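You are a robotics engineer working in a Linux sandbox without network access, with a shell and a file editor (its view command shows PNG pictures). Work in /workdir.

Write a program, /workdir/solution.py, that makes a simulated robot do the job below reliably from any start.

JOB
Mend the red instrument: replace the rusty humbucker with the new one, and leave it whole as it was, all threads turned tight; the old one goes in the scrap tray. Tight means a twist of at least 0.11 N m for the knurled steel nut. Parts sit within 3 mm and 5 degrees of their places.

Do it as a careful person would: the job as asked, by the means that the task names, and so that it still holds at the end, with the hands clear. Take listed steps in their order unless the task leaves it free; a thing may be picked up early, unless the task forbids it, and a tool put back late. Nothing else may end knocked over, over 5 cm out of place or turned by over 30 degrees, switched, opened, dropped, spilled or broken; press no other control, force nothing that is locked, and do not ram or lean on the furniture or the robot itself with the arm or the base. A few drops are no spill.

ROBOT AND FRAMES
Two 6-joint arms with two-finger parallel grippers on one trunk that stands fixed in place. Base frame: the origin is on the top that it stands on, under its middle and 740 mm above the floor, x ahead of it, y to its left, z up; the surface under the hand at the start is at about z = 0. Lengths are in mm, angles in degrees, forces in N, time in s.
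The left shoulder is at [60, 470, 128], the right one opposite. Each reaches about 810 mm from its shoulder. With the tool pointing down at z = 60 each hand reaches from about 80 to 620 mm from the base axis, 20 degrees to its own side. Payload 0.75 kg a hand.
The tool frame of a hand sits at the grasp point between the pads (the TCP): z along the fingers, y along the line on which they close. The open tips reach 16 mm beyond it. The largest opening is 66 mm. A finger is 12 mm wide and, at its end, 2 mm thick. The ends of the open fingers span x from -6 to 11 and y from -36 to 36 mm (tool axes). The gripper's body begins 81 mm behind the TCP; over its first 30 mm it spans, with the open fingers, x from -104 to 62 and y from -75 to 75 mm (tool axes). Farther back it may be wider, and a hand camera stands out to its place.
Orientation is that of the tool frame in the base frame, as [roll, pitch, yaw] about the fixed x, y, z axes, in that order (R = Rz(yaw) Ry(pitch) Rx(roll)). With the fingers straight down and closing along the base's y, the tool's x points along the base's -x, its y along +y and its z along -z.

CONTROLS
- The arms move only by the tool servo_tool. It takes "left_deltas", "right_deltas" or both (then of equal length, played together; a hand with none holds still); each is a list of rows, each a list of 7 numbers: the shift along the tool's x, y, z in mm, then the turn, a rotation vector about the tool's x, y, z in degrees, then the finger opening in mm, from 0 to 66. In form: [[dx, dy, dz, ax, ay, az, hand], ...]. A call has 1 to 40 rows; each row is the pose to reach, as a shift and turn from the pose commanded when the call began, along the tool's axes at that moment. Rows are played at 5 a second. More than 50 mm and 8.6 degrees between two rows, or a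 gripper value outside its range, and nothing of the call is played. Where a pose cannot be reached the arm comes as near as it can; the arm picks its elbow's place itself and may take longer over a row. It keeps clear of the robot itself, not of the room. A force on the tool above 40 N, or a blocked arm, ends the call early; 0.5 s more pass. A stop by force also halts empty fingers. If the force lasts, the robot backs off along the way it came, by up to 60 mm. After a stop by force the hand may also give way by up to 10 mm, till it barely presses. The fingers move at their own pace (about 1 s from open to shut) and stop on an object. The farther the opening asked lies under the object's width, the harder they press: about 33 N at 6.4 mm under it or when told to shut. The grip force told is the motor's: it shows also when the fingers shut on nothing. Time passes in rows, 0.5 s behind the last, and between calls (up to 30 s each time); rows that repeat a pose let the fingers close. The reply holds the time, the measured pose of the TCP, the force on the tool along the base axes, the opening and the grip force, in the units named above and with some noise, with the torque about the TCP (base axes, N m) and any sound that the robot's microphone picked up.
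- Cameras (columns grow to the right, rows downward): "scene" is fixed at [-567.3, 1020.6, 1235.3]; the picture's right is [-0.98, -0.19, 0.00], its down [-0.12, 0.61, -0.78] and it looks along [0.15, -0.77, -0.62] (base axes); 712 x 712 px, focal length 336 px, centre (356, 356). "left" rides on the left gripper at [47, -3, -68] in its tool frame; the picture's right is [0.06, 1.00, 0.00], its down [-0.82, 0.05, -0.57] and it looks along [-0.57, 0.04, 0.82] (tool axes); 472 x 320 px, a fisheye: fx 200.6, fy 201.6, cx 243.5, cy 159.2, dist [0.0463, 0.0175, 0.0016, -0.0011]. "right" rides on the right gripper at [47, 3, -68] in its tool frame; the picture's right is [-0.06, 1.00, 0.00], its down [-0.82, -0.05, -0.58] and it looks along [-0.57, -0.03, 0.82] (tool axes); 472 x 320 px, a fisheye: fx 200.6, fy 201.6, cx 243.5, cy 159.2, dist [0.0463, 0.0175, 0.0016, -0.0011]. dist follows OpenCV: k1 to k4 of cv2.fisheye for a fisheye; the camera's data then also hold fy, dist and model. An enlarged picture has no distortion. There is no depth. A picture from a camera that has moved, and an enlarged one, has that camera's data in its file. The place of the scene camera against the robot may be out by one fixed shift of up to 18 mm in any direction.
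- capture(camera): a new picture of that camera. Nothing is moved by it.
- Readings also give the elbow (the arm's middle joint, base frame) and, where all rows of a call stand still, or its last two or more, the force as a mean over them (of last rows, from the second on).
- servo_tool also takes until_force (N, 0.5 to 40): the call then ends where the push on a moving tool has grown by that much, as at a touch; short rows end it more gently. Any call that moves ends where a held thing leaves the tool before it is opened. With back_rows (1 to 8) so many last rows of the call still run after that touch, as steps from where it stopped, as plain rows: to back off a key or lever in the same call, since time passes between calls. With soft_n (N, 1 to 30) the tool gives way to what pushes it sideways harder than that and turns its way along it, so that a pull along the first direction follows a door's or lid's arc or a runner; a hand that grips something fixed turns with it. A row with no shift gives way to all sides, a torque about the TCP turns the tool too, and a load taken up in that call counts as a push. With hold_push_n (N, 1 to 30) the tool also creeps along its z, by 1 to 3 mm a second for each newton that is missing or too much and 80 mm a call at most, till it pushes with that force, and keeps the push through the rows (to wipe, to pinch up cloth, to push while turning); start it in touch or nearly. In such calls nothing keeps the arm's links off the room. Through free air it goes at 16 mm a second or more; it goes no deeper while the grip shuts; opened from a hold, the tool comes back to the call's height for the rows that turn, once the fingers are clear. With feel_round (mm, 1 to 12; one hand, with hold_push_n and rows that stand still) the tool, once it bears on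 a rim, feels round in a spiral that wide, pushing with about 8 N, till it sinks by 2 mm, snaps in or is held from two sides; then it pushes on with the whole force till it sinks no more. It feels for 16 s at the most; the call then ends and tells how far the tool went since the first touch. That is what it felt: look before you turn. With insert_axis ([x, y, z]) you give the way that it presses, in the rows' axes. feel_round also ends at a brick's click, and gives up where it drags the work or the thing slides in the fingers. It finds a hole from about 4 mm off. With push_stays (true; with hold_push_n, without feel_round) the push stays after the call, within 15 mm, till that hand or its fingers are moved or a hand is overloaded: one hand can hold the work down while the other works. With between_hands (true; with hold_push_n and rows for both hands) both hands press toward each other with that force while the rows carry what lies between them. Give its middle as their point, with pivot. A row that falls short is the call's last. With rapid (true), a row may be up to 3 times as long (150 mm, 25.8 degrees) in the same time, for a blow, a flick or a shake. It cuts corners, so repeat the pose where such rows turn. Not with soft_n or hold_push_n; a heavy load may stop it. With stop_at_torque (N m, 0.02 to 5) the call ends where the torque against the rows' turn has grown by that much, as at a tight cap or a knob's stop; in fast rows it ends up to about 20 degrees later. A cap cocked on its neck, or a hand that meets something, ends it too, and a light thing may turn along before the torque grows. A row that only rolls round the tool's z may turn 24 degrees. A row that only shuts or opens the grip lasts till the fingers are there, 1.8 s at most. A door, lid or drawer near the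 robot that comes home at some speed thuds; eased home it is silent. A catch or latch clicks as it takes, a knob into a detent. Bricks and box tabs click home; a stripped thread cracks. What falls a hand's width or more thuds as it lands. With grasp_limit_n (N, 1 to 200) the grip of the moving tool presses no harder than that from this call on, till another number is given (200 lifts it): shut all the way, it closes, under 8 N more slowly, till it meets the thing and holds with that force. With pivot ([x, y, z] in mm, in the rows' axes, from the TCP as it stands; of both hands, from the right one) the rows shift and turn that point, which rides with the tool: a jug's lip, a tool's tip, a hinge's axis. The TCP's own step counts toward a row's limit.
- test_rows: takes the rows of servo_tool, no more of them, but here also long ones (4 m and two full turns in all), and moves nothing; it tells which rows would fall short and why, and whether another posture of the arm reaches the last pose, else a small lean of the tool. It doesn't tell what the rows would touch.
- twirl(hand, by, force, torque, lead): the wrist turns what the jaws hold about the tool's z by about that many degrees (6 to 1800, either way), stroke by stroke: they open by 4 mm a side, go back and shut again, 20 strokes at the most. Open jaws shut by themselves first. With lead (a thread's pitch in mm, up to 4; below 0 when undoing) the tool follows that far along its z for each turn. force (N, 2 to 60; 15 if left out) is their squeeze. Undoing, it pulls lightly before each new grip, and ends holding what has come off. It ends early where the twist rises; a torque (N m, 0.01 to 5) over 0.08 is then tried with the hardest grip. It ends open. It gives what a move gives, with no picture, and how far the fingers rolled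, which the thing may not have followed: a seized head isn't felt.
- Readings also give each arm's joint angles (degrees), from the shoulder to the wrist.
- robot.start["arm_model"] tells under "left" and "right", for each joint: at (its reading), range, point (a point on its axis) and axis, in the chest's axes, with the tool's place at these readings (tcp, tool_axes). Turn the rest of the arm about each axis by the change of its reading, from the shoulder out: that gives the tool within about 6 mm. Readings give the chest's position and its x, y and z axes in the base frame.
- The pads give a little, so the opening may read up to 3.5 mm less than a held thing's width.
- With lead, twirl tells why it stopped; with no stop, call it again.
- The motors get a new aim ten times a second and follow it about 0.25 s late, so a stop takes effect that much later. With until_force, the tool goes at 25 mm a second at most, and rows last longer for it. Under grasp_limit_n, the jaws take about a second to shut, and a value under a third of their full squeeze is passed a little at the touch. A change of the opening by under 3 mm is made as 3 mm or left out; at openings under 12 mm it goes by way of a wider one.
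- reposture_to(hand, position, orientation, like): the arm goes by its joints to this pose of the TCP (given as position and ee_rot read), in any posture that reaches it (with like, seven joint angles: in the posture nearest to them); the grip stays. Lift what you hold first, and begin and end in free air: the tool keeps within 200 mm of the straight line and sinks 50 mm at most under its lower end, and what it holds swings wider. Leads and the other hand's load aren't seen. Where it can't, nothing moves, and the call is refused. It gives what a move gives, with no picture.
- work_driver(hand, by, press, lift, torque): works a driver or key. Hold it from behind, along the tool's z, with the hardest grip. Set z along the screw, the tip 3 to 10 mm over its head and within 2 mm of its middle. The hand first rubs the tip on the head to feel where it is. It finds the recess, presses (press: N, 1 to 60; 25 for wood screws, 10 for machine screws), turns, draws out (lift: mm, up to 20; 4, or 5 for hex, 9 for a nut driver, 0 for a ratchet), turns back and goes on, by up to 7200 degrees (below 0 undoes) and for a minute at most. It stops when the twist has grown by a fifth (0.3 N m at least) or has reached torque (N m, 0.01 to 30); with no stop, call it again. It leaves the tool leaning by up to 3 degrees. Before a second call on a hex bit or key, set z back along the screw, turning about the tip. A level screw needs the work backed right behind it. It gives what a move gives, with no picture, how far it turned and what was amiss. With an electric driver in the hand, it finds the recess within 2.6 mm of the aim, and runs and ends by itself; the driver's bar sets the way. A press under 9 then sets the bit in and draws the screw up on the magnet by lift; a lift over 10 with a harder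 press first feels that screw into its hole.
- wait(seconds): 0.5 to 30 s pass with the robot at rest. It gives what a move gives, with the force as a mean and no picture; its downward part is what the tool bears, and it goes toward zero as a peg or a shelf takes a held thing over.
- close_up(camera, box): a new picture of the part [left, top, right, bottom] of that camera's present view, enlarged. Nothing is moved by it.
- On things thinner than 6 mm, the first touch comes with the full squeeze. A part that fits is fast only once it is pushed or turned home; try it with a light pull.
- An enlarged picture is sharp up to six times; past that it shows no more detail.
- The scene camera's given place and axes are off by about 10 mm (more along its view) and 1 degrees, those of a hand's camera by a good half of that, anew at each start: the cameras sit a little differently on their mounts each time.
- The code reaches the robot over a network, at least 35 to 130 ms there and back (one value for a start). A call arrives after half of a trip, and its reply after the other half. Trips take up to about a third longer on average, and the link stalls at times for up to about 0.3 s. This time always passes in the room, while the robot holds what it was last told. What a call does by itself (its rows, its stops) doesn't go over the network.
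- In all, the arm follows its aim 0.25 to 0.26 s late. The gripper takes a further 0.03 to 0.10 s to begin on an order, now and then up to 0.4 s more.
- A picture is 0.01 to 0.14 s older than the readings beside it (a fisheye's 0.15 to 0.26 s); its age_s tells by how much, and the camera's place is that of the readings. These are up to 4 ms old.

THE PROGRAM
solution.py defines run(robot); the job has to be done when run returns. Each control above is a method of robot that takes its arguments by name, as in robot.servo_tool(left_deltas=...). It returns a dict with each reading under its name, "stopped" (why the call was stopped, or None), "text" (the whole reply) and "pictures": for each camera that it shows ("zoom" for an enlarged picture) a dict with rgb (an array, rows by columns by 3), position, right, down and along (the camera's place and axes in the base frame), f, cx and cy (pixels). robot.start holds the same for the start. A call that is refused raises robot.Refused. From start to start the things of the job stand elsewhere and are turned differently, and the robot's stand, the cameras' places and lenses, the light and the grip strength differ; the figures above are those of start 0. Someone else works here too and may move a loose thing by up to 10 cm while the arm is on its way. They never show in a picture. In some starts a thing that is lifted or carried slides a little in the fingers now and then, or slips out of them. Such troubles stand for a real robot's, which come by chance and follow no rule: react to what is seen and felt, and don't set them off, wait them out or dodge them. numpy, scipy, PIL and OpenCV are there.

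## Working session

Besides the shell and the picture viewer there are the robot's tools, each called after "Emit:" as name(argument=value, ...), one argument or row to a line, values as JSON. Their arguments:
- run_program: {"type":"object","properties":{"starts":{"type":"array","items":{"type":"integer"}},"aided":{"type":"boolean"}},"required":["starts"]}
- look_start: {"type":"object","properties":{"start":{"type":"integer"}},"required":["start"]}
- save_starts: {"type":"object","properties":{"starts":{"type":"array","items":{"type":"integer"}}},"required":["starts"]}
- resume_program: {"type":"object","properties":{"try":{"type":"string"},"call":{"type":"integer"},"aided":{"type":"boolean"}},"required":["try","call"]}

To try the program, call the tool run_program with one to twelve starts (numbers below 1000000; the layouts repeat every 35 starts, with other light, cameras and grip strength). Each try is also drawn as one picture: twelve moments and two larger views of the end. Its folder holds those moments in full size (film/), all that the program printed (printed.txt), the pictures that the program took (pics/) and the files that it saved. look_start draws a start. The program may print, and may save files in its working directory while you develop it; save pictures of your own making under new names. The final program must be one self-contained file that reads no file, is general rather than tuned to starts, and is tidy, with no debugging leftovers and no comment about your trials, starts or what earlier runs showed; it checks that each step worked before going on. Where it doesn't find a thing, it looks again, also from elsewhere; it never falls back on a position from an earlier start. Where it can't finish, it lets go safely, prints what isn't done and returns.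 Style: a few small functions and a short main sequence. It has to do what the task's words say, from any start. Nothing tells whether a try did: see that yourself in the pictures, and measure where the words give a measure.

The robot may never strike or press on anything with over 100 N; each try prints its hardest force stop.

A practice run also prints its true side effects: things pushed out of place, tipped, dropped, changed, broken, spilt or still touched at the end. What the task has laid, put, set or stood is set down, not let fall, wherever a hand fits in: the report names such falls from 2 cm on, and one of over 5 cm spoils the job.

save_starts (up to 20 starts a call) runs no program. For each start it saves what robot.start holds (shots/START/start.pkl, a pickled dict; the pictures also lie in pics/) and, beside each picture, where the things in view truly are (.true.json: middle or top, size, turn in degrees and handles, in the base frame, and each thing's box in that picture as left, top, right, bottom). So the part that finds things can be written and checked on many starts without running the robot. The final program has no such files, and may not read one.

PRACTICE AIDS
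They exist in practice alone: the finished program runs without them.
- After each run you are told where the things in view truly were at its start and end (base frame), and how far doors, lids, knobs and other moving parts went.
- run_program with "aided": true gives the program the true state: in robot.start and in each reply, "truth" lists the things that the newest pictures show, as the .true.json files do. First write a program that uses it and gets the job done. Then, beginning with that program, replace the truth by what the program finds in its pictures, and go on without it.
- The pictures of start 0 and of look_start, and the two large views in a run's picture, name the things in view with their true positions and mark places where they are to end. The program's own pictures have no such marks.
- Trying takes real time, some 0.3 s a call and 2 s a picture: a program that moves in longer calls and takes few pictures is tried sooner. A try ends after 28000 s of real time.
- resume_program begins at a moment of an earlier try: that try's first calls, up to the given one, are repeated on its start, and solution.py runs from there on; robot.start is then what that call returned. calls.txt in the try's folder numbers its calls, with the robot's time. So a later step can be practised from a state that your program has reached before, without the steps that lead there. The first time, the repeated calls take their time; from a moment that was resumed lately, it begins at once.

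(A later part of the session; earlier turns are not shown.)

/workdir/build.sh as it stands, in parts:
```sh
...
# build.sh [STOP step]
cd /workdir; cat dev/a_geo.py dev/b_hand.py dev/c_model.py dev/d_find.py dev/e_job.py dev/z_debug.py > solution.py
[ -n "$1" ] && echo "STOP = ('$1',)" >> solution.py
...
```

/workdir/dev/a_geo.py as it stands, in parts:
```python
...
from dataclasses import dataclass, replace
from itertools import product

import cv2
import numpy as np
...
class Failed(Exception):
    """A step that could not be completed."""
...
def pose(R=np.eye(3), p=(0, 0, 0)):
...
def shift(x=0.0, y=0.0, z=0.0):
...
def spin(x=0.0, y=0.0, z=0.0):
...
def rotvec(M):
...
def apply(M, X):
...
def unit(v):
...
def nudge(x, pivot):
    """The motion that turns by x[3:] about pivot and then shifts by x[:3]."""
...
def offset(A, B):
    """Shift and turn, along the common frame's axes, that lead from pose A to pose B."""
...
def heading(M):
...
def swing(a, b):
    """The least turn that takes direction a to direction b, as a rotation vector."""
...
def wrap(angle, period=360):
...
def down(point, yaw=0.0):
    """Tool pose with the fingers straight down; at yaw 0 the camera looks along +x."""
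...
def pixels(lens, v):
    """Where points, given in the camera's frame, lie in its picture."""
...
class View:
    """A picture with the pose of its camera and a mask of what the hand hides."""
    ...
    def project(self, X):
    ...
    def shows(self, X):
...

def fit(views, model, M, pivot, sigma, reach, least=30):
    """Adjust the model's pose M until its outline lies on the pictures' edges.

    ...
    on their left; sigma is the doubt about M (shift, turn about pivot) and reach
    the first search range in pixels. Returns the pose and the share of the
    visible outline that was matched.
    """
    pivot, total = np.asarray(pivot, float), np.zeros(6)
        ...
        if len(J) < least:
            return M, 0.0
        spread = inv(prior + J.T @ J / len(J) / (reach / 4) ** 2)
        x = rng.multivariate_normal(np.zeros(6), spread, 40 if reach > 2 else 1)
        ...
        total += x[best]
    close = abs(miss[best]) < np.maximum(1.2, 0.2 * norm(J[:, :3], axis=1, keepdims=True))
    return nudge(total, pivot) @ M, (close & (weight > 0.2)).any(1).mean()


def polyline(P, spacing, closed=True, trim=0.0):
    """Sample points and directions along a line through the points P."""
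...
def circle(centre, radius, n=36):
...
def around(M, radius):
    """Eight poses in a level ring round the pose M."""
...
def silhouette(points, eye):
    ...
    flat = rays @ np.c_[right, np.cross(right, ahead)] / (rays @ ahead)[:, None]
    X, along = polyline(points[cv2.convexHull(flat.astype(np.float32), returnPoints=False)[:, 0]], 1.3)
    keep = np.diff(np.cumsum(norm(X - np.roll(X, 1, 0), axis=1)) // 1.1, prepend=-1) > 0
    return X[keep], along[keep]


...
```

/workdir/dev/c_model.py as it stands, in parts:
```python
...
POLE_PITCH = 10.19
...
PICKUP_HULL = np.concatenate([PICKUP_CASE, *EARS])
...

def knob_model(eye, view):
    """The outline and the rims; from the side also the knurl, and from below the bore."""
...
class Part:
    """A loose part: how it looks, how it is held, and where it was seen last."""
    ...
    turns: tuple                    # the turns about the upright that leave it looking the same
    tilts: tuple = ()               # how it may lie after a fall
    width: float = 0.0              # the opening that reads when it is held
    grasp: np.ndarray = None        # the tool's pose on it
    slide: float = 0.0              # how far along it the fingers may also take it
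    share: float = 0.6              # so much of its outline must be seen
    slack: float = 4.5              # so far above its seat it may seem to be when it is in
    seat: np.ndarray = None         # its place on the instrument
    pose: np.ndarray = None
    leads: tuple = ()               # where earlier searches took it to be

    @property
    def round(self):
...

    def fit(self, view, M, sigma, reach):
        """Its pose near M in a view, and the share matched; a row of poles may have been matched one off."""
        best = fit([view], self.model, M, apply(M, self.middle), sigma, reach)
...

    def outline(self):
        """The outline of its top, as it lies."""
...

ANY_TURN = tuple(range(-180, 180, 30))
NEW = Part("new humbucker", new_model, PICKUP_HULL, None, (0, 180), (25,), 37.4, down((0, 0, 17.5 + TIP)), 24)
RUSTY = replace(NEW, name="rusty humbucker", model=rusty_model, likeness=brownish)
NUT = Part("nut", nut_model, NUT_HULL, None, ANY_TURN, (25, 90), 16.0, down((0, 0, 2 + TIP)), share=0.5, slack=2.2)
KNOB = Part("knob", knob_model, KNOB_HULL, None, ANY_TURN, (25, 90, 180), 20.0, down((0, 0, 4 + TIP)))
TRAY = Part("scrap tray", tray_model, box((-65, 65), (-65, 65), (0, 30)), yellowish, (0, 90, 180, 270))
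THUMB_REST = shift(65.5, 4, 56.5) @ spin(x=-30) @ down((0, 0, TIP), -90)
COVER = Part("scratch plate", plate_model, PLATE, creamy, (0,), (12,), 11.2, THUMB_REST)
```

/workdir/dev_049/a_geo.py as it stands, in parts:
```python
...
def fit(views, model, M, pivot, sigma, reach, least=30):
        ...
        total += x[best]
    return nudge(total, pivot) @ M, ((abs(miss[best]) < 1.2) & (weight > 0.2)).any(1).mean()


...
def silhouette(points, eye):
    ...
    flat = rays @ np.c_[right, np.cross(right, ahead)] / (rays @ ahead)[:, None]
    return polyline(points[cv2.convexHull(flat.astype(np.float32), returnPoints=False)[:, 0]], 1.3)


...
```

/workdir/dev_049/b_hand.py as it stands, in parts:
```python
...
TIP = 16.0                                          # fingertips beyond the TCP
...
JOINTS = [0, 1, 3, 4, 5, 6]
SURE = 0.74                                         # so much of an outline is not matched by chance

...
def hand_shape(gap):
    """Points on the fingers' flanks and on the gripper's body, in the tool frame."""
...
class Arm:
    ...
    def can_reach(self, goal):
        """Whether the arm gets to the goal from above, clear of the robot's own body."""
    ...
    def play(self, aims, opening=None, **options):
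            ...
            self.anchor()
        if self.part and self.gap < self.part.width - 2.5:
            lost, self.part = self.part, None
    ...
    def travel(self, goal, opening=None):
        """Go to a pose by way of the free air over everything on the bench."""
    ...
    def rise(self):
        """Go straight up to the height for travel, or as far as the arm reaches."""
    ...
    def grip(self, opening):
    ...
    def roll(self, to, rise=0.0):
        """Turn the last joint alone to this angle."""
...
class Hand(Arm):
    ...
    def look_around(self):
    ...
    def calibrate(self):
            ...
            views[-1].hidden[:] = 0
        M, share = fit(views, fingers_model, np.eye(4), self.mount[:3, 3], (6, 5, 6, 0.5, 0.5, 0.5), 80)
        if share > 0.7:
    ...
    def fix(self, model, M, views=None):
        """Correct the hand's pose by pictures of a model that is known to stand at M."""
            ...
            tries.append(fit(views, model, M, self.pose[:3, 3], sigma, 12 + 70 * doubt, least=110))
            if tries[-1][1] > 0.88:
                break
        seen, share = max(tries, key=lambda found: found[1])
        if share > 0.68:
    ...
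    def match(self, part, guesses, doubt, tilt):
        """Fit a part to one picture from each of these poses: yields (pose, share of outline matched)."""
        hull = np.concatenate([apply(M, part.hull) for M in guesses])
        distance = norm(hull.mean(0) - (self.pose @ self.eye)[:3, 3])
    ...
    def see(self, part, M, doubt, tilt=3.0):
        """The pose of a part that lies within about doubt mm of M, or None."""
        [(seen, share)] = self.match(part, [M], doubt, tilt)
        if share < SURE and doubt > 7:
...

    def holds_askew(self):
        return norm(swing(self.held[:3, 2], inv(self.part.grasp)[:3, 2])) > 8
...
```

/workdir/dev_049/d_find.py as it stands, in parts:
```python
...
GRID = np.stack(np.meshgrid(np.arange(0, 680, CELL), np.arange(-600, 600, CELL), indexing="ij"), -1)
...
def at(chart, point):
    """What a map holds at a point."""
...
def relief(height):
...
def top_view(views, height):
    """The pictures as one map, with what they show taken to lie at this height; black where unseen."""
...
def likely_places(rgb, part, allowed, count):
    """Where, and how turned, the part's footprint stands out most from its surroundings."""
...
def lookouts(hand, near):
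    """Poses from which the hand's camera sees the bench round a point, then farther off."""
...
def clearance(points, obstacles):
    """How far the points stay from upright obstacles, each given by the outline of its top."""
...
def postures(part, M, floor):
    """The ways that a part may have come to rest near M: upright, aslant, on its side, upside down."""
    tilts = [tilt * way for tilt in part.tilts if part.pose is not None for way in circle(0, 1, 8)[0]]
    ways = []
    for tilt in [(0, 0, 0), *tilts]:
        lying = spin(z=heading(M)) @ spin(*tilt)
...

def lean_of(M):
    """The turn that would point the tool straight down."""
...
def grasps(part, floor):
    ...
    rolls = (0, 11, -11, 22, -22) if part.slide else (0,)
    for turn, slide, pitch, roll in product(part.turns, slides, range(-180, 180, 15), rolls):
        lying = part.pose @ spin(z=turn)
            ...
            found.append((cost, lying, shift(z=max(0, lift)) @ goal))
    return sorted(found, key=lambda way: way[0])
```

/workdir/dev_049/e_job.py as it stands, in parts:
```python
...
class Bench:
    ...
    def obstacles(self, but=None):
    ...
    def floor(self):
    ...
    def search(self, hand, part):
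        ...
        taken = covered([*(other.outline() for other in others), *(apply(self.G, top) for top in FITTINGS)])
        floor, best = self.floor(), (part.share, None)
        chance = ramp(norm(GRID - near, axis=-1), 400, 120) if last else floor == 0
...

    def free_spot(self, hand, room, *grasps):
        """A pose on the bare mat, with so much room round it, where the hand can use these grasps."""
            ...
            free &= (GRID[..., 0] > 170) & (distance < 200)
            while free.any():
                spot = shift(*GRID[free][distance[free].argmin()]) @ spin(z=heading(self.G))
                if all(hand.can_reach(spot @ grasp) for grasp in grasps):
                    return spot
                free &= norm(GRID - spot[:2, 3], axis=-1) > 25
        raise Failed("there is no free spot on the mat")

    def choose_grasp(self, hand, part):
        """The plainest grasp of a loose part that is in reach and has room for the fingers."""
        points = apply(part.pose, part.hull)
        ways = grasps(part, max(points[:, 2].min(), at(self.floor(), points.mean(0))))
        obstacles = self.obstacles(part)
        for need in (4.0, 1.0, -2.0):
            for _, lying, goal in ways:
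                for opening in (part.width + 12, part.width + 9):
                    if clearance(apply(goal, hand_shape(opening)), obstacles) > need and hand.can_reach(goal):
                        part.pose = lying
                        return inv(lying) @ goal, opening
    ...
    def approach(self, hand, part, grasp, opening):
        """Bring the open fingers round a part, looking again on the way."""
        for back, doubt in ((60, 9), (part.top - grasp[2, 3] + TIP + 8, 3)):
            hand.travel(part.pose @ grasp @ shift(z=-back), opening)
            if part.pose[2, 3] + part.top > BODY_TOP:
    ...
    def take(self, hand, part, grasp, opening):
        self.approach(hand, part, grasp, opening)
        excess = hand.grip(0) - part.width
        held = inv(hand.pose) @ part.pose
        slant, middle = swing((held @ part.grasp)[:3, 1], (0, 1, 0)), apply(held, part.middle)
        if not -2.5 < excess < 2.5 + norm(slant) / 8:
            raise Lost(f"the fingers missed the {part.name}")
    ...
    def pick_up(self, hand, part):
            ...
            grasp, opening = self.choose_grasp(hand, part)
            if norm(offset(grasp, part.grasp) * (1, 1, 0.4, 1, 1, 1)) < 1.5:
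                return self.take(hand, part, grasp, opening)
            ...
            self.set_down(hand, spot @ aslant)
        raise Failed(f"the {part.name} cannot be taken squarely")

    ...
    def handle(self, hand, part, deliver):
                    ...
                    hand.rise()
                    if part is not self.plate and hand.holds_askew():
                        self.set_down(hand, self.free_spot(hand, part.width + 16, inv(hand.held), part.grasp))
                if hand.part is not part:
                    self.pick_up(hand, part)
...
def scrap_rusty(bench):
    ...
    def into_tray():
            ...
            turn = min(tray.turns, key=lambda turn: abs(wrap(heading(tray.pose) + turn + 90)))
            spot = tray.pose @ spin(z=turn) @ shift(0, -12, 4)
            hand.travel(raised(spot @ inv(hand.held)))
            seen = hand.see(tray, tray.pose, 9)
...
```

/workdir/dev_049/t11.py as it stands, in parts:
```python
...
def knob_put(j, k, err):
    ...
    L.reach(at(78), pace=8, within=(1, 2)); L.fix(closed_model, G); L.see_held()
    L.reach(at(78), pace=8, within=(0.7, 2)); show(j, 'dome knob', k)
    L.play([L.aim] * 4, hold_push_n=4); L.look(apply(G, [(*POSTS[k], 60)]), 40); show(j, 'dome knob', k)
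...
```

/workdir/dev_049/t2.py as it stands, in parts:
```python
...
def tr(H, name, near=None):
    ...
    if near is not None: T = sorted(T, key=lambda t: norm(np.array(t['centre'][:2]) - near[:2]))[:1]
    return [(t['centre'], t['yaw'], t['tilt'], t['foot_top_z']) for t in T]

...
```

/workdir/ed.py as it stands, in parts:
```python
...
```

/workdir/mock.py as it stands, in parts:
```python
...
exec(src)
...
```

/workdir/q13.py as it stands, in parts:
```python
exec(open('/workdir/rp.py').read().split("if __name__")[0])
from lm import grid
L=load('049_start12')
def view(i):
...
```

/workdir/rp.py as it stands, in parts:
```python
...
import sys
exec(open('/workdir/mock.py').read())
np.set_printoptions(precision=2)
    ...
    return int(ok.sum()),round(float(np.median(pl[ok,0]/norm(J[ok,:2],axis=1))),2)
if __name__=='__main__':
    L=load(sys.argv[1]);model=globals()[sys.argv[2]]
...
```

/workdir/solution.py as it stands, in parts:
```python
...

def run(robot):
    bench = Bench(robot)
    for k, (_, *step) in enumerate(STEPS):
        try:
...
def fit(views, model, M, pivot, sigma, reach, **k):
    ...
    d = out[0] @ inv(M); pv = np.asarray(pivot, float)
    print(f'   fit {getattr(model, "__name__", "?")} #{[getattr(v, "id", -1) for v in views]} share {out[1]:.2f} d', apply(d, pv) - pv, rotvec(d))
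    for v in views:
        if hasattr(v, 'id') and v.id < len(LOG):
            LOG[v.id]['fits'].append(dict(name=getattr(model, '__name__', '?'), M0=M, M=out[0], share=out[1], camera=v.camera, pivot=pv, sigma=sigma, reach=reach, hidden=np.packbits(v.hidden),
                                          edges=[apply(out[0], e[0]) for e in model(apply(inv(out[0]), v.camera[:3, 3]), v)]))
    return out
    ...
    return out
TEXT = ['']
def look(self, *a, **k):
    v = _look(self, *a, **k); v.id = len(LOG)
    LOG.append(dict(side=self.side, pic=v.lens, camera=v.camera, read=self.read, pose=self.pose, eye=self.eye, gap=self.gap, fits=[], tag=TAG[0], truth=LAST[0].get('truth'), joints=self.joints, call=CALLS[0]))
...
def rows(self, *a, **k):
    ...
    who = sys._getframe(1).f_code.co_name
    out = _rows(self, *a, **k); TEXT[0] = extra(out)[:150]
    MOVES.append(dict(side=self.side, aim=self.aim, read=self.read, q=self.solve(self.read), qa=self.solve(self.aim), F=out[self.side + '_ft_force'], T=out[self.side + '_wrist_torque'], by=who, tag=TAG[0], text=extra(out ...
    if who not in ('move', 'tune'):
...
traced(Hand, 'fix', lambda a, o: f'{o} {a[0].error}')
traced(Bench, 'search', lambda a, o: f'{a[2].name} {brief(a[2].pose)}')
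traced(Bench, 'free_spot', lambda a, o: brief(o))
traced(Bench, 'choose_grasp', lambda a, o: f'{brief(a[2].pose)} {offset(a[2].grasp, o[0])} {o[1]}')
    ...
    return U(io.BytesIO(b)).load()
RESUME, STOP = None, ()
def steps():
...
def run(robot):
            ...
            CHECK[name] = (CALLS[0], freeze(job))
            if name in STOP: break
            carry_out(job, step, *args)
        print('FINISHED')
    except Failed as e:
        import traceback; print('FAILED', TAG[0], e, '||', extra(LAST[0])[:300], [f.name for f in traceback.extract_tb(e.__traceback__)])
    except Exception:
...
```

```bash
cd /workdir && cp dev_049/a_geo.py dev/a_geo.py && python3 - <<'E'
exec(open('/workdir/ed.py').read())
sub('a_geo',
('''    return polyline(points[cv2.convexHull(flat.astype(np.float32), returnPoints=False)[:, 0]], 1.3)
''','''    X, along = polyline(points[cv2.convexHull(flat.astype(np.float32), returnPoints=False)[:, 0]], 1.3)
    even = np.diff(np.cumsum(norm(X - np.roll(X, 1, 0), axis=1)) // 1.1, prepend=-1) > 0
    return X[even], along[even]
'''),
('''from itertools import product
''','''from itertools import product
from typing import NamedTuple
'''),
('''def fit(views, model, M, pivot, sigma, reach, least=30):''','''class Match(NamedTuple):
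    """A fitted pose, the share of the visible outline that lies on edges, and that outline's points."""
    pose: np.ndarray
    share: float = 0.0
    count: int = 0

    @property
    def evidence(self):
        """How far it stands out from a match by chance."""
        return (self.share - 0.45) * np.sqrt(self.count)


def fit(views, model, M, pivot, sigma, reach, least=30):'''),
('''    the first search range in pixels. Returns the pose and the share of the
    visible outline that was matched.
''','''    the first search range in pixels.
'''),
('''            return M, 0.0
''','''            return Match(M)
'''),
('''    return nudge(total, pivot) @ M, ((abs(miss[best]) < 1.2) & (weight > 0.2)).any(1).mean()
''','''    close = abs(miss[best]) < np.maximum(1.2, 0.2 * norm(J[:, :3], axis=1, keepdims=True))
    return Match(nudge(total, pivot) @ M, (close & (weight > 0.2)).any(1).mean(), len(J))
'''))
sub('b_hand',
('M, share = fit(views, fingers_model','M, share, _ = fit(views, fingers_model'),
('if tries[-1][1] > 0.88:','if tries[-1].share > 0.88:'),
('seen, share = max(tries, key=lambda found: found[1])','seen, share, _ = max(tries, key=lambda found: found.share)'),
(('        """Fit a part to one picture from each','        hull = np.concat'),'''        """Fit a part to one picture from each of these poses."""
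'''),
(('        [(seen, share)] = self.match','    def holds_askew'),'''        [first] = self.match(part, [M], doubt, tilt)
        if first.evidence < SURE and doubt > 7:
            for other in self.match(part, around(M, 2 * doubt), doubt, tilt):
                if other.evidence > SURE:
                    return other.pose
        return first.pose if first.share > part.share else None

'''),
('SURE = 0.74                                         # so much of an outline is not matched by chance','SURE = 3.2                                          # so much evidence does not come by chance'))
sub('c_model',
(('        """Its pose near M in a view','    def outline'),'''        """Its match near M in a view; a row of poles may have been matched one off."""
        best = fit([view], self.model, M, apply(M, self.middle), sigma, reach)
        for x in (POLE_PITCH, -POLE_PITCH) if self.slide else ():
            while 0.4 < best.share < 0.9:
                M = best.pose @ shift(x=x)
                other = fit([view], self.model, M, apply(M, self.middle), (1, 1, 2, 2, 2, 1), 12)
                if other.share < best.share + 0.03:
                    break
                best = other
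        return best

'''),
('    tilts: tuple = ()               # how it may lie after a fall','    tilts: tuple = ()               # how it may lie after a fall: (tilt, so many ways round)'),
('(0, 180), (25,), 37.4','(0, 180), FALLEN, 37.4'),
('ANY_TURN, (25, 90), 16.0','ANY_TURN, ((25, 8), (90, 16)), 16.0'),
('ANY_TURN, (25, 90, 180), 20.0','ANY_TURN, ((25, 8), (90, 24), (180, 1)), 20.0'),
('(0,), (12,), 11.2','(0,), ((12, 8),), 11.2'),
('ANY_TURN = tuple(range(-180, 180, 30))\n','ANY_TURN = tuple(range(-180, 180, 30))\nFALLEN = ((25, 8), (90, 4), (180, 1))\n'))
sub('d_find',
('''    tilts = [tilt * way for tilt in part.tilts if part.pose is not None for way in circle(0, 1, 8)[0]]
''','''    tilts = [way for tilt, count in part.tilts if part.pose is not None for way in circle(0, tilt, count)[0]]
'''))
E
cat > q14.py <<'E'
exec(open('/workdir/rp.py').read().split("if __name__")[0])
from multiprocessing import Pool
import sys
if len(sys.argv)>1: exec(sys.argv[1])
L=load('049_start12')
def view(i):
    l=L[i];v=View(l['pic'],l['fits'][0]['camera'] if l['fits'] else l['camera'])
    if l['fits']: v.hidden=np.unpackbits(l['fits'][0]['hidden'])[:v.hidden.size].reshape(v.hidden.shape)
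    return v
def job(a):
    i,c,tilt=a;v=view(i);rng=np.random.default_rng(i)
    part=replace(KNOB,pose=np.eye(4));M0=shift(*(c[:2]+rng.normal(0,2.5,2)),0)@spin(z=rng.uniform(0,360))
    dist=norm(c-v.camera[:3,3]);R=[]
    for M in postures(part,M0,0):
        m=part.fit(v,M,(8,8,8,10,10,10),12+24*v.lens['f']/dist);seen=m.pose
        true=(0,0,1) if tilt<5 else (1,.04,0)
        R.append((m.evidence,seen[:3,2]@true>.9 and norm((apply(seen,part.middle)-c)[:2])<9,seen[:3,2].round(1),m.share))
    good=max([r for r in R if r[1]],key=lambda r:r[0],default=(0,0,0,0));bad=max([r for r in R if not r[1]],key=lambda r:r[0])
    return i,tilt,round(v.lens['f']/dist,1),unit(v.camera[:3,3]-c).round(1),round(good[0],2),round(bad[0],2),bad[2],round(good[3],2),sum(r[1] for r in R)
J=[]
for i in range(34,330):
    if not L[i]['fits'] or L[i]['fits'][0]['name']!='knob_model':continue
    v=view(i);T=L[i]['truth'];T=T['things'] if isinstance(T,dict) else T
    for t in T:
        if t['name']=='dome knob' and t['foot_top_z'][0]<2:
            c=np.array(t['centre'],float)+(1,2,0);uv=v.project(c)
            if (abs(uv-236)<130).all() and v.shows(c[None]).all(): J.append((i,c,t['tilt']))
R=Pool(2).map(job,J[::max(1,len(J)//40)])
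if len(sys.argv)<2:
    for r in R:print(*r)
S=[r for r in R if r[1]];U=[r for r in R if not r[1]];print("lying true",np.percentile([r[4] for r in S],[0,10,50]).round(2).tolist(),"false",np.percentile([r[5] for r in S],[50,90,100]).round(2).tolist(),"margin",np.percentile([r[4]-r[5] for r in S],[0,10,50]).round(2).tolist(),"upright",[(float(r[4]),float(r[5])) for r in U])
print(np.mean([r[4]>r[5] for r in R]))
E
time OMP_NUM_THREADS=1 python3 q14.py
```

```text
58 89 4.0 [-0.3 -0.   0.9] 4.71 3.26 [-0. -0.  1.] 0.75 3
69 0 3.1 [-0.3  0.   1. ] 4.57 3.81 [-0. -0. -1.] 1.0 17
74 0 3.1 [-0.3  0.   1. ] 4.6 4.07 [-0.  0. -1.] 1.0 16
80 89 4.2 [0.1 0.1 1. ] 4.13 1.93 [0.1 0.4 0.9] 0.75 3
82 89 4.3 [0.1 0.1 1. ] 4.3 2.24 [-1.  -0.1 -0.1] 0.76 4
86 0 4.3 [-0.   0.1  1. ] 4.6 2.82 [-0.  -0.1 -1. ] 1.0 12
87 0 5.7 [-0.  -0.3  0.9] 4.5 3.27 [ 0. -0. -1.] 0.88 16
88 0 9.8 [ 0.  -0.5  0.9] 5.16 3.38 [ 0.  0. -1.] 0.94 6
90 89 7.4 [-0.5 -0.   0.9] 1.85 2.12 [-1. -0.  0.] 0.57 4
93 89 4.1 [-0.3 -0.   0.9] 4.82 2.81 [-1.  -0.  -0.1] 0.76 3
94 89 3.5 [-0.1 -0.   1. ] 4.74 2.04 [0.1 0.  1. ] 0.78 3
115 89 4.2 [0.1 0.1 1. ] 3.79 2.35 [0. 0. 1.] 0.73 5
117 89 4.3 [0.1 0.1 1. ] 2.95 1.77 [ 0.1 -0.2  1. ] 0.66 4
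118 89 3.8 [0.3 0.1 1. ] 4.19 1.25 [ 0.3 -0.1  1. ] 0.76 5
124 89 6.1 [-0.4 -0.   0.9] 4.69 2.41 [-1.  -0.1 -0.1] 0.75 3
125 89 3.9 [-0.4 -0.   0.9] 5.24 3.35 [-1.  -0.  -0.2] 0.79 2
128 89 4.1 [-0.3 -0.   1. ] 3.87 2.22 [-1.  -0.  -0.1] 0.7 4
129 89 3.5 [0. 0. 1.] 3.32 2.4 [0.1 0.  1. ] 0.7 3
150 89 4.3 [0.1 0.  1. ] 3.11 2.25 [ 0.1 -0.1  1. ] 0.68 3
152 89 4.3 [0.1 0.  1. ] 3.57 1.92 [0.1 0.3 0.9] 0.71 3
153 89 3.9 [0.3 0.  1. ] 4.11 2.34 [-0.7  0.   0.7] 0.75 4
172 89 2.9 [-0.1 -0.4  0.9] 4.86 1.67 [-0. -1.  0.] 0.79 4
173 89 2.6 [-0.1 -0.4  0.9] 4.47 2.24 [-1.   0.  -0.2] 0.76 4
174 89 2.9 [-0.1 -0.4  0.9] 4.49 2.87 [-1. -0. -0.] 0.76 4
183 89 2.8 [-0.   0.4  0.9] 4.66 3.23 [-1.  -0.1 -0. ] 0.79 5
186 89 2.5 [0.2 0.4 0.9] 4.11 1.97 [-1.  -0.  -0.1] 0.75 5
187 89 2.9 [-0.   0.4  0.9] 4.83 2.92 [-1.  -0.1 -0. ] 0.81 4
194 89 3.9 [ 0.1 -0.4  0.9] 3.76 1.99 [-0.   0.4  0.9] 0.73 4
195 89 3.8 [ 0.1 -0.4  0.9] 3.79 1.45 [-0.1  0.5  0.9] 0.73 4
196 89 3.5 [ 0.3 -0.4  0.9] 4.01 2.64 [ 0.2 -0.4  0.9] 0.75 4
216 89 6.6 [ 0.  -0.1  1. ] 3.24 2.28 [-1.  -0.1 -0. ] 0.69 4
217 89 4.1 [ 0.  -0.1  1. ] 3.71 1.95 [-0.   0.2  1. ] 0.73 3
218 89 11.4 [ 0.1 -0.2  1. ] 2.91 1.32 [-0.1 -0.3  1. ] 0.67 5
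221 89 4.2 [ 0.1 -0.1  1. ] 3.28 2.45 [ 0.  -0.1  1. ] 0.69 3
223 89 4.3 [ 0.1 -0.1  1. ] 3.89 2.71 [-1. -0.  0.] 0.74 3
224 89 4.0 [ 0.3 -0.1  0.9] 4.43 1.57 [ 0.  -0.1  1. ] 0.78 4
243 89 4.3 [0.1 0.1 1. ] 3.82 1.87 [ 0.1 -0.2  1. ] 0.73 3
245 89 4.3 [0.1 0.1 1. ] 3.65 2.21 [-0.   0.1  1. ] 0.72 2
246 89 3.8 [0.3 0.1 1. ] 4.07 3.07 [-1.  -0.  -0.1] 0.75 4
265 89 2.9 [-0.1 -0.4  0.9] 4.84 1.55 [-1.   0.1 -0.2] 0.78 4
266 89 2.6 [-0.1 -0.4  0.9] 4.84 1.52 [-0.1 -0.1  1. ] 0.78 4
267 89 2.9 [-0.1 -0.4  0.9] 5.03 1.96 [-1.   0.  -0.2] 0.8 4
276 89 2.8 [-0.   0.4  0.9] 4.79 2.98 [-1. -0. -0.] 0.8 5
279 89 2.5 [0.2 0.4 0.9] 4.43 2.34 [0.4 0.4 0.8] 0.78 4
280 89 2.9 [-0.   0.4  0.9] 4.59 2.72 [-1.  -0.1 -0. ] 0.79 4
287 89 3.8 [ 0.1 -0.4  0.9] 1.75 1.37 [ 0.2 -0.4  0.9] 0.58 3
288 89 3.8 [ 0.1 -0.4  0.9] 3.71 1.59 [0.  0.4 0.9] 0.73 4
289 89 3.5 [ 0.3 -0.4  0.9] 3.97 2.57 [-1.   0.1 -0.3] 0.74 4
307 89 5.5 [-0.  -0.2  1. ] 3.32 1.14 [-0.1 -0.1  1. ] 0.7 3
308 89 3.5 [-0.  -0.2  1. ] 4.63 2.97 [-1.  -0.  -0.1] 0.79 4
311 89 4.2 [ 0.  -0.2  1. ] 4.52 2.28 [ 0.1 -0.1  1. ] 0.79 4
312 89 4.2 [ 0.  -0.2  1. ] 4.47 2.08 [-0.1  0.  -1. ] 0.78 2
lying true [1.75, 3.19, 4.11] false [2.24, 2.97, 3.35] margin [-0.27, 0.94, 1.81] upright [(4.57, 3.81), (4.6, 4.07), (4.6, 2.82), (4.5, 3.27), (5.16, 3.38)]
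0.9807692307692307
real	0m54.809s
user	1m37.831s
sys	0m1.153s
```

```bash
cd /workdir && python3 - <<'E'
exec(open('/workdir/ed.py').read())
sub('b_hand',
('if self.part and self.gap < self.part.width - 2.5:','if self.part and self.gap < self.part.span(inv(self.held)) - 2.5:'))
sub('c_model',
('''    slide: float = 0.0              # how far along it the fingers may also take it
''','''    slide: float = 0.0              # how far along it the fingers may also take it
    other_grasps: tuple = ()        # for when it has fallen over
'''),
('''    leads: tuple = ()               # where earlier searches took it to be
''','''    leads: tuple = ()               # the poses that earlier searches took it to have
'''),
('''    def fit(self, view, M, sigma, reach):
''','''    def span(self, grasp):
        """The opening that reads when it is held by this grasp."""
        return self.top - 0.6 if self.other_grasps and abs(grasp[2, 1]) > 0.7 else self.width

    def laid(self, M, place):
        """Its pose, turned as M is, with its middle over the place and its lowest point at that height."""
        low = np.r_[apply(M, self.middle)[:2], apply(M, self.hull)[:, 2].min()]
        return shift(*(place - low)) @ M

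    def distance(self, A, B):
        """How far apart two of its poses lie on the map."""
        return norm((apply(A, self.middle) - apply(B, self.middle))[:2])

    def fit(self, view, M, sigma, reach):
'''),
(('FALLEN = ','RUSTY = '),'''NEW = Part("new humbucker", new_model, PICKUP_HULL, None, (0, 180), ((25, 8), (90, 4), (180, 1)),
           37.4, down((0, 0, 17.5 + TIP)), 24,
           [shift(z=13) @ spin(x=roll) @ down((0, 0, depth + TIP)) for roll, depth in ((90, 8), (179, 4.5))])
'''))
sub('d_find',
(('    ways = []\n    for tilt in [(0, 0, 0), *tilts]:','def lean_of'),'''    place = np.r_[apply(M, part.middle)[:2], floor]
    ways = [part.laid(spin(z=heading(M)) @ spin(*tilt), place) for tilt in [(0, 0, 0), *tilts]]
    return ways + around(ways[0], 14)


'''),
(('    for turn, slide, pitch, roll in product','    return sorted(found'),'''    for (rank, grasp), turn, slide, pitch, roll in product(enumerate([part.grasp, *part.other_grasps]), part.turns,
                                                           slides, range(-180, 180, 15), rolls):
        lying = part.pose @ spin(z=turn)
        goal = lying @ shift(x=slide) @ grasp @ nudge(np.r_[0, 0, 0, roll, 0, 0], pinch)
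        goal = goal @ nudge(np.r_[0, 0, 0, 0, pitch, 0], pinch)
        lean, lift = norm(lean_of(goal)), floor + 1.5 - apply(goal, shape)[:, 2].min()
        if lean < 52 and lift < 7:
            cost = rank + (abs(slide) + abs(pitch)) / 12 + abs(roll) / 4 + lean / 40 + abs(wrap(heading(goal))) / 200
            found.append((cost, lying, shift(z=max(0, lift)) @ goal))
'''))
s=open('dev/d_find.py').read()
s+='''

def righted(part, grasp):
    """The posture nearest to upright in which the part can be set down with this grasp."""
    lean, shape = lean_of(grasp), hand_shape(part.span(grasp) + 11)
    for most in range(60, 0, -5):
        posture = part.laid(spin(*unit(lean) * max(0, norm(lean) - most)), np.zeros(3))
        heights = apply(posture @ grasp, shape)[:, 2]
        if (heights > 0.5 + 0.1 * (TIP - shape[:, 2])).all():
            break
    return posture
'''
open('dev/d_find.py','w').write(s)
sub('e_job',
(('        floor, best = self.floor(), (part.share, None)','    def free_spot'),'''        floor, best = self.floor(), (0.6 * SURE, None)
        chance = 1 / (1 + (norm(GRID - near, axis=-1) / 120) ** 2) if last else floor == 0

        def merit(match):
            if any(other.model is part.model and part.distance(other.pose, match.pose) < 12 for other in others):
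                return 0
            misled = sum(part.distance(lead, match.pose) < 9 and lead[:3, 2] @ match.pose[:3, 2] > 0.8
                         for lead in part.leads)
            return match.evidence * at(chance, apply(match.pose, part.middle)) ** 0.15 - 0.5 * misled

        hand.rise()
        here = [hand.pose] if last and norm(hand.pose[:2, 3] - near) < 90 else []
        for lookout in [*here, *lookouts(hand, near)]:
            hand.travel(lookout, None if hand.part else 66)
            views = hand.look_around()
            self.fix(hand, views)
            height = floor + 0.7 * np.ptp(part.hull[:, 2])
            allowed = chance * ~taken * View(hand.lens, hand.pose @ hand.eye).shows(relief(height))
            for M in last + [*likely_places(top_view(views, height), part, allowed, 8)]:
                for _ in range(2):                  # once more from a promising match, which may be a mirror image
                    ways = postures(part, M, at(floor, apply(M, part.middle)))
                    match = max(hand.match(part, ways, 8, 10 if last else 3), key=merit)
                    if merit(match) <= best[0]:
                        break
                    _, M = best = merit(match), match.pose
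                if best[0] > 1.2 * SURE:
                    break
            if best[0] > SURE:
                break
        if best[1] is None:
            raise Failed(f"the {part.name} is nowhere to be seen")
        part.pose, part.leads = best[1], (*part.leads, best[1])

'''),
(('            while free.any():','    def choose_grasp'),'''            while free.any():
                place = GRID[free][distance[free].argmin()]
                for turn in (0, 50, -50, 100, -100):
                    spot = shift(*place) @ spin(z=heading(self.G) + turn)
                    points = apply(spot @ grasps[0], hand_shape(30))
                    if all(at(bare, point) for point in points if point[2] < 45) and (
                            clearance(points, self.obstacles()) > 4 and all(hand.can_reach(spot @ g) for g in grasps)):
                        return spot
                free &= norm(GRID - place, axis=-1) > 20
        raise Failed("there is no free spot on the mat")

    def way_station(self, hand, part, grasp):
        """Where to set a part down that is held so, in order to take it again squarely."""
        posture = righted(part, grasp)
        return self.free_spot(hand, part.width + 16, posture @ grasp, part.grasp) @ posture

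'''),
('''                for opening in (part.width + 12, part.width + 9):
''','''                for opening in part.span(inv(lying) @ goal) + np.array([12, 9]):
'''),
('''        for back, doubt in ((60, 9), (part.top - grasp[2, 3] + TIP + 8, 3)):
''','''        depth = TIP - apply(inv(grasp), part.hull)[:, 2].min()
        for back, doubt in ((60, 9), (min(max(depth, 0), 24) + 8, 3)):
'''),
('''        excess = hand.grip(0) - part.width
        held = inv(hand.pose) @ part.pose
        slant, middle = swing((held @ part.grasp)[:3, 1], (0, 1, 0)), apply(held, part.middle)
''','''        excess = hand.grip(0) - part.span(grasp)
        held = inv(hand.pose) @ part.pose
        across = held[:3, abs(held[1, :3]).argmax()]
        slant, middle = swing(across * np.sign(across[1]), (0, 1, 0)), apply(held, part.middle)
'''),
(('            if norm(offset(grasp, part.grasp) * (1, 1, 0.4','        raise Failed(f"the {part.name} cannot be taken squarely")'),'''            if part is self.rusty or norm(offset(grasp, part.grasp) * (1, 1, 0.4, 1, 1, 1)) < 1.5:
                return self.take(hand, part, grasp, opening)
            spot = self.way_station(hand, part, grasp)
            self.take(hand, part, grasp, opening)
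            self.set_down(hand, spot)
'''),
('''                    if part is not self.plate and hand.holds_askew():
                        self.set_down(hand, self.free_spot(hand, part.width + 16, inv(hand.held), part.grasp))
''','''                    if part not in (self.plate, self.rusty) and hand.holds_askew():
                        self.set_down(hand, self.way_station(hand, part, inv(hand.held)))
'''),
('''            spot = tray.pose @ spin(z=turn) @ shift(0, -12, 4)
''','''            spot = tray.pose @ spin(z=turn) @ hand.part.laid(down((0, 0, 0)) @ hand.held, np.array([0, -12, 4]))
'''))
E
cat > q15.py <<'E'
exec(open('/workdir/mock.py').read())
import time
for P in (KNOB,NUT,NEW,COVER):
    print(P.name,'depth',TIP - apply(inv(P.grasp), P.hull)[:, 2].min(), 'old', P.top - P.grasp[2, 3] + TIP)
for P,tilts in ((KNOB,[(0,90,0),(90,0,0),(0,-90,0),(0,180,0)]),(NUT,[(0,90,0)]),(NEW,[(90,0,0),(-90,0,0),(180,0,0),(0,25,0),(25,0,0),(0,90,0)])):
    for t in tilts:
        p=replace(P);p.pose=p.laid(spin(*t),np.array([250,0,0.]));t0=time.time();W=grasps(p,0)
        for c,lying,goal in W[:2]:
            g=inv(lying)@goal;R=righted(p,g)
            print(P.name,t,len(W),f'{time.time()-t0:.1f}s cost {c:.1f} lean',lean_of(goal),'head',round(wrap(heading(goal))),'span',p.span(g),'righted',rotvec(R),'lean',lean_of(R@g),'low',apply(R@g,hand_shape(p.span(g)+11))[:,2].min().round(1))
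E
python3 q15.py
```

```text
knob depth 13.7 old 13.7
nut depth 6.000000000000002 old 6.0
new humbucker depth 8.500000000000004 old 8.5
scratch plate depth 46.852885682970026 old -2.356406460551014
knob (0, 90, 0) 34 0.0s cost 4.9 lean [  0. -45.  -0.] head 0 span 20.0 righted [0. 5. 0.] lean [ 0. 40.  0.] low 0.6
knob (0, 90, 0) 34 0.0s cost 5.7 lean [  0. -30.  -0.] head 0 span 20.0 righted [ 0. 10.  0.] lean [ 0. 50.  0.] low 0.8
knob (90, 0, 0) 34 0.0s cost 5.3 lean [-45.   0.   0.] head -90 span 20.0 righted [0. 5. 0.] lean [ 0. 40.  0.] low 0.6
knob (90, 0, 0) 34 0.0s cost 5.3 lean [-45.  -0.  -0.] head 90 span 20.0 righted [ 0. -5.  0.] lean [  0. -40.   0.] low 4.3
knob (0, -90, 0) 34 0.0s cost 4.9 lean [ 0. 45.  0.] head 0 span 20.0 righted [ 0. -5.  0.] lean [  0. -40.  -0.] low 4.3
knob (0, -90, 0) 34 0.0s cost 5.7 lean [ 0. 30.  0.] head 0 span 20.0 righted [  0. -20.   0.] lean [  0. -40.  -0.] low 6.5
knob (0, 180, 0) 84 0.0s cost 12.4 lean [  0. -45.  -0.] head 0 span 20.0 righted [ 0. 80.  0.] lean [ 0. 55.  0.] low 3.3
knob (0, 180, 0) 84 0.0s cost 12.4 lean [ 0. 45.  0.] head 0 span 20.0 righted [ -0. -95.  -0.] lean [  0. -40.  -0.] low 7.2
nut (0, 90, 0) 34 0.0s cost 4.9 lean [  0. -45.  -0.] head 0 span 16.0 righted [ 0. 20.  0.] lean [ 0. 25.  0.] low 1.5
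nut (0, 90, 0) 34 0.0s cost 5.7 lean [  0. -30.  -0.] head 0 span 16.0 righted [ 0. 25.  0.] lean [ 0. 35.  0.] low 1.1
new humbucker (90, 0, 0) 300 0.3s cost 1.9 lean [ 0. -0. -0.] head -180 span 25.4 righted [-35.   0.   0.] lean [-55.   0.   0.] low 9.6
new humbucker (90, 0, 0) 300 0.3s cost 2.9 lean [ 0. -0. -0.] head -180 span 25.4 righted [-35.   0.   0.] lean [-55.   0.   0.] low 9.6
new humbucker (-90, 0, 0) 300 0.3s cost 1.0 lean [0. 0. 0.] head 0 span 25.4 righted [-35.   0.   0.] lean [-55.   0.   0.] low 9.6
new humbucker (-90, 0, 0) 300 0.3s cost 2.0 lean [0. 0. 0.] head 0 span 25.4 righted [-35.   0.   0.] lean [-55.   0.   0.] low 9.6
new humbucker (180, 0, 0) 480 0.3s cost 2.0 lean [1. 0. 0.] head 0 span 37.4 righted [-124.    0.   -0.] lean [-55.   0.   0.] low 4.1
new humbucker (180, 0, 0) 480 0.3s cost 2.9 lean [-1. -0. -0.] head -180 span 37.4 righted [-124.    0.   -0.] lean [-55.   0.   0.] low 4.1
new humbucker (0, 25, 0) 676 0.3s cost 0.6 lean [  0. -25.  -0.] head 0 span 37.4 righted [0. 0. 0.] lean [0. 0. 0.] low 17.5
new humbucker (0, 25, 0) 676 0.3s cost 1.5 lean [  0. -10.  -0.] head 0 span 37.4 righted [0. 0. 0.] lean [ 0. 15.  0.] low 15.6
new humbucker (25, 0, 0) 515 0.3s cost 0.6 lean [-25.   0.   0.] head 0 span 37.4 righted [0. 0. 0.] lean [-0.  0.  0.] low 17.5
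new humbucker (25, 0, 0) 515 0.3s cost 1.5 lean [-25.  -0.  -0.] head -180 span 37.4 righted [0. 0. 0.] lean [0. 0. 0.] low 17.5
new humbucker (0, 90, 0) 1050 0.3s cost 4.9 lean [  0. -45.  -0.] head 0 span 37.4 righted [0. 0. 0.] lean [ 0. 45.  0.] low 12.9
new humbucker (0, 90, 0) 1050 0.3s cost 5.7 lean [  0. -30.  -0.] head 0 span 37.4 righted [0. 0. 0.] lean [ 0. 60.  0.] low 12.2
```

```bash
cd /workdir && python3 - <<'E'
exec(open('/workdir/ed.py').read())
sub('e_job',('(min(max(depth, 0), 24) + 8, 3)','(min(depth, 14) + 8, 3)'))
sub('z_debug',
('''    out = _rows(self, *a, **k); TEXT[0] = extra(out)[:150]
''','''    if self.part and DROP[0] is not None and who == 'move' and set(k) <= {'opening'} and sys._getframe(3).f_code.co_name in ('travel', 'rise', 'take'):
        aims, here = a[0], self.aim
        for n, M in enumerate(aims):
            DROP[0] -= norm(offset(here, M)[:3]); here = M
            if DROP[0] < 0:
                DROP[0] = None if not DROP[1] else RNG[0].uniform(20, 300); DROP[1] = max(DROP[1] - 1, 0)
                rr = self.rows(aims[:n + 2]); key = list(rr)[0]
                if norm(rr[key][0][:3]) > 45: DROP[0] = 0; break
                for r in rr[key][max(n - 1, 0):]: r[6] = min(self.gap + 6, 66)
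                self.call(self.robot.servo_tool, **rr); self.aim = aims[:n + 2][-1]
                print('DROPPED', self.part.name, 'at', self.pose[:3, 3].round(), 'c', CALLS[0])
                return _rows(self, [self.aim] * 2, 0)
    out = _rows(self, *a, **k); TEXT[0] = extra(out)[:150]
'''),
("TEXT = ['']\n","TEXT = ['']\nDROP, RNG, DROPS = [None, 0], [None], {}\n"),
('''            if name in STOP: break
''','''            if name in STOP: break
            if RNG[0] is None: RNG[0] = np.random.default_rng(int(abs(robot.start['pictures']['left']['rgb'].sum() if 'left' in robot.start.get('pictures', {}) else CALLS[0])) + SEED)
            DROP[:] = [None, 0]
            if name in DROPS and RNG[0].uniform() < DROPS[name][0]: DROP[:] = [RNG[0].uniform(*DROPS[name][1:3]), DROPS[name][3]]
'''),
("RESUME, STOP = None, ()","RESUME, STOP, SEED = None, (), 0"),
('''print(f'   fit {getattr(model, "__name__", "?")} #{[getattr(v, "id", -1) for v in views]} share {out[1]:.2f} d',''',
 '''print(f'   fit {getattr(model, "__name__", "?")} #{[getattr(v, "id", -1) for v in views]} share {out[1]:.2f} ev {out.evidence:.1f} d','''),
("M=out[0], share=out[1],","M=out[0], share=out[1], ev=out.evidence,"),
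("edges=[apply(out[0], e[0]) for e in model(apply(inv(out[0]), v.camera[:3, 3]), v)]))","edges=[apply(out[0], e[0]).astype(np.float32) for e in model(apply(inv(out[0]), v.camera[:3, 3]), v)]))"),
("hidden=np.packbits(v.hidden),","hidden=LOG[v.id]['fits'][0]['hidden'] if LOG[v.id]['fits'] else np.packbits(v.hidden),"),
("lambda a, o: f'{a[2].name} {brief(a[2].pose)}')\ntraced(Bench, 'free_spot'","lambda a, o: f'{a[2].name} {brief(a[2].pose)} mid {apply(a[2].pose, a[2].middle).round()} true {truth({\"nut\": \"knurled steel nut\", \"knob\": \"dome knob\"}.get(a[2].name, a[2].name), a[2].pose[:3, 3])}')\ntraced(Bench, 'free_spot'"),
('''def run(robot):
    robot = Spy(robot)
''','''def t_new(bench):
    hand = bench.right; rest(bench.left)
    spot = bench.free_spot(hand, 62, NEW.grasp)
    def deliver():
        hand.travel(shift(z=39) @ bench.new.seat @ inv(hand.held)); bench.set_down(hand, spot)
    bench.handle(hand, bench.new, deliver)
def run(robot):
    robot = Spy(robot)
'''))
E
cat build.sh; cat > st.sh <<'E'
#!/bin/bash
# st.sh RUN_startN TAG [width]: compact log of one step
awk -v T="$2" '/^== /{f=($2==T)} f' /workdir/runs/$1/printed.txt | grep -v '^$' | grep -v 'fit closed_model\|fit open_model' | sed 's/stopped in row/SIR/; s/the force on the tool changed by as much as was asked.*//; s/  */ /g' | awk 'function fl(){if(n==1)printf "%s\n",line; else if(n>1){run=run" "last":"best}; n=0} function fr(){if(run!="")print "  (best ev"run")"; run=""} / fit /{id=$3; if(id==last){if($7+0>best+0)best=$7; n++; next} fl(); last=id;best=$7;n=1;line=$0; next} {fl(); fr(); last=""; print}' | cut -c1-${3:-150}
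E
cat > sm.sh <<'E'
#!/bin/bash
# sm.sh RUNPREFIX : one line per start + troubles
for d in /workdir/runs/$1_start*; do echo "$(basename $d): $(grep -E 'FAILED|FINISHED' $d/printed.txt | head -1 | sed 's/||.*\[/ [/' | cut -c1-260) [$(grep '^==' $d/printed.txt | tail -1)] $(grep '> screw_down' $d/printed.txt | awk '{printf "%s ",$3}') $(grep -c 'heard: snap' $d/printed.txt) snaps $(grep -o 'heard: [a-z ]*' $d/printed.txt | grep -v 'snap\|pop' | tr '\n' ' ')"; awk '/^== /{t=$2} /^Trying|^Beginning|see_held False|^DROPPED/{print "   ",t,$0} /> search/{if(t!="supplies")print "   ",t,$0}' $d/printed.txt | grep -v 'Trying again.*slipped' | sed 's/False.*/False/; s/  */ /g; s/\.0\b//g; s/Trying again: the//; s/ > search [a-z ]*\[/ found [/' | cut -c1-150 | uniq -c | sed 's/^ *1 //'; grep -A25 'CRASH' $d/printed.txt | grep -v '^$' | tail -7; done
E
./build.sh undo0 && cat >> solution.py <<'E'
_steps = steps
def steps(): s = _steps(); return s[:4] + [('tnew', t_new), ('tnew2', t_new)] + s[4:]
DROPS = dict(pull0=(1, 20, 330, 0), pull1=(1, 20, 330, 0), tnew=(1, 30, 500, 0), tnew2=(1, 200, 500, 0))
E
python3 -c "exec(open('/workdir/solution.py').read())"
```

```text
#!/bin/bash
# build.sh [STOP step]
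cd /workdir; cat dev/a_geo.py dev/b_hand.py dev/c_model.py dev/d_find.py dev/e_job.py dev/z_debug.py > solution.py
[ -n "$1" ] && echo "STOP = ('$1',)" >> solution.py
python3 -c "exec(open('solution.py').read())"
```

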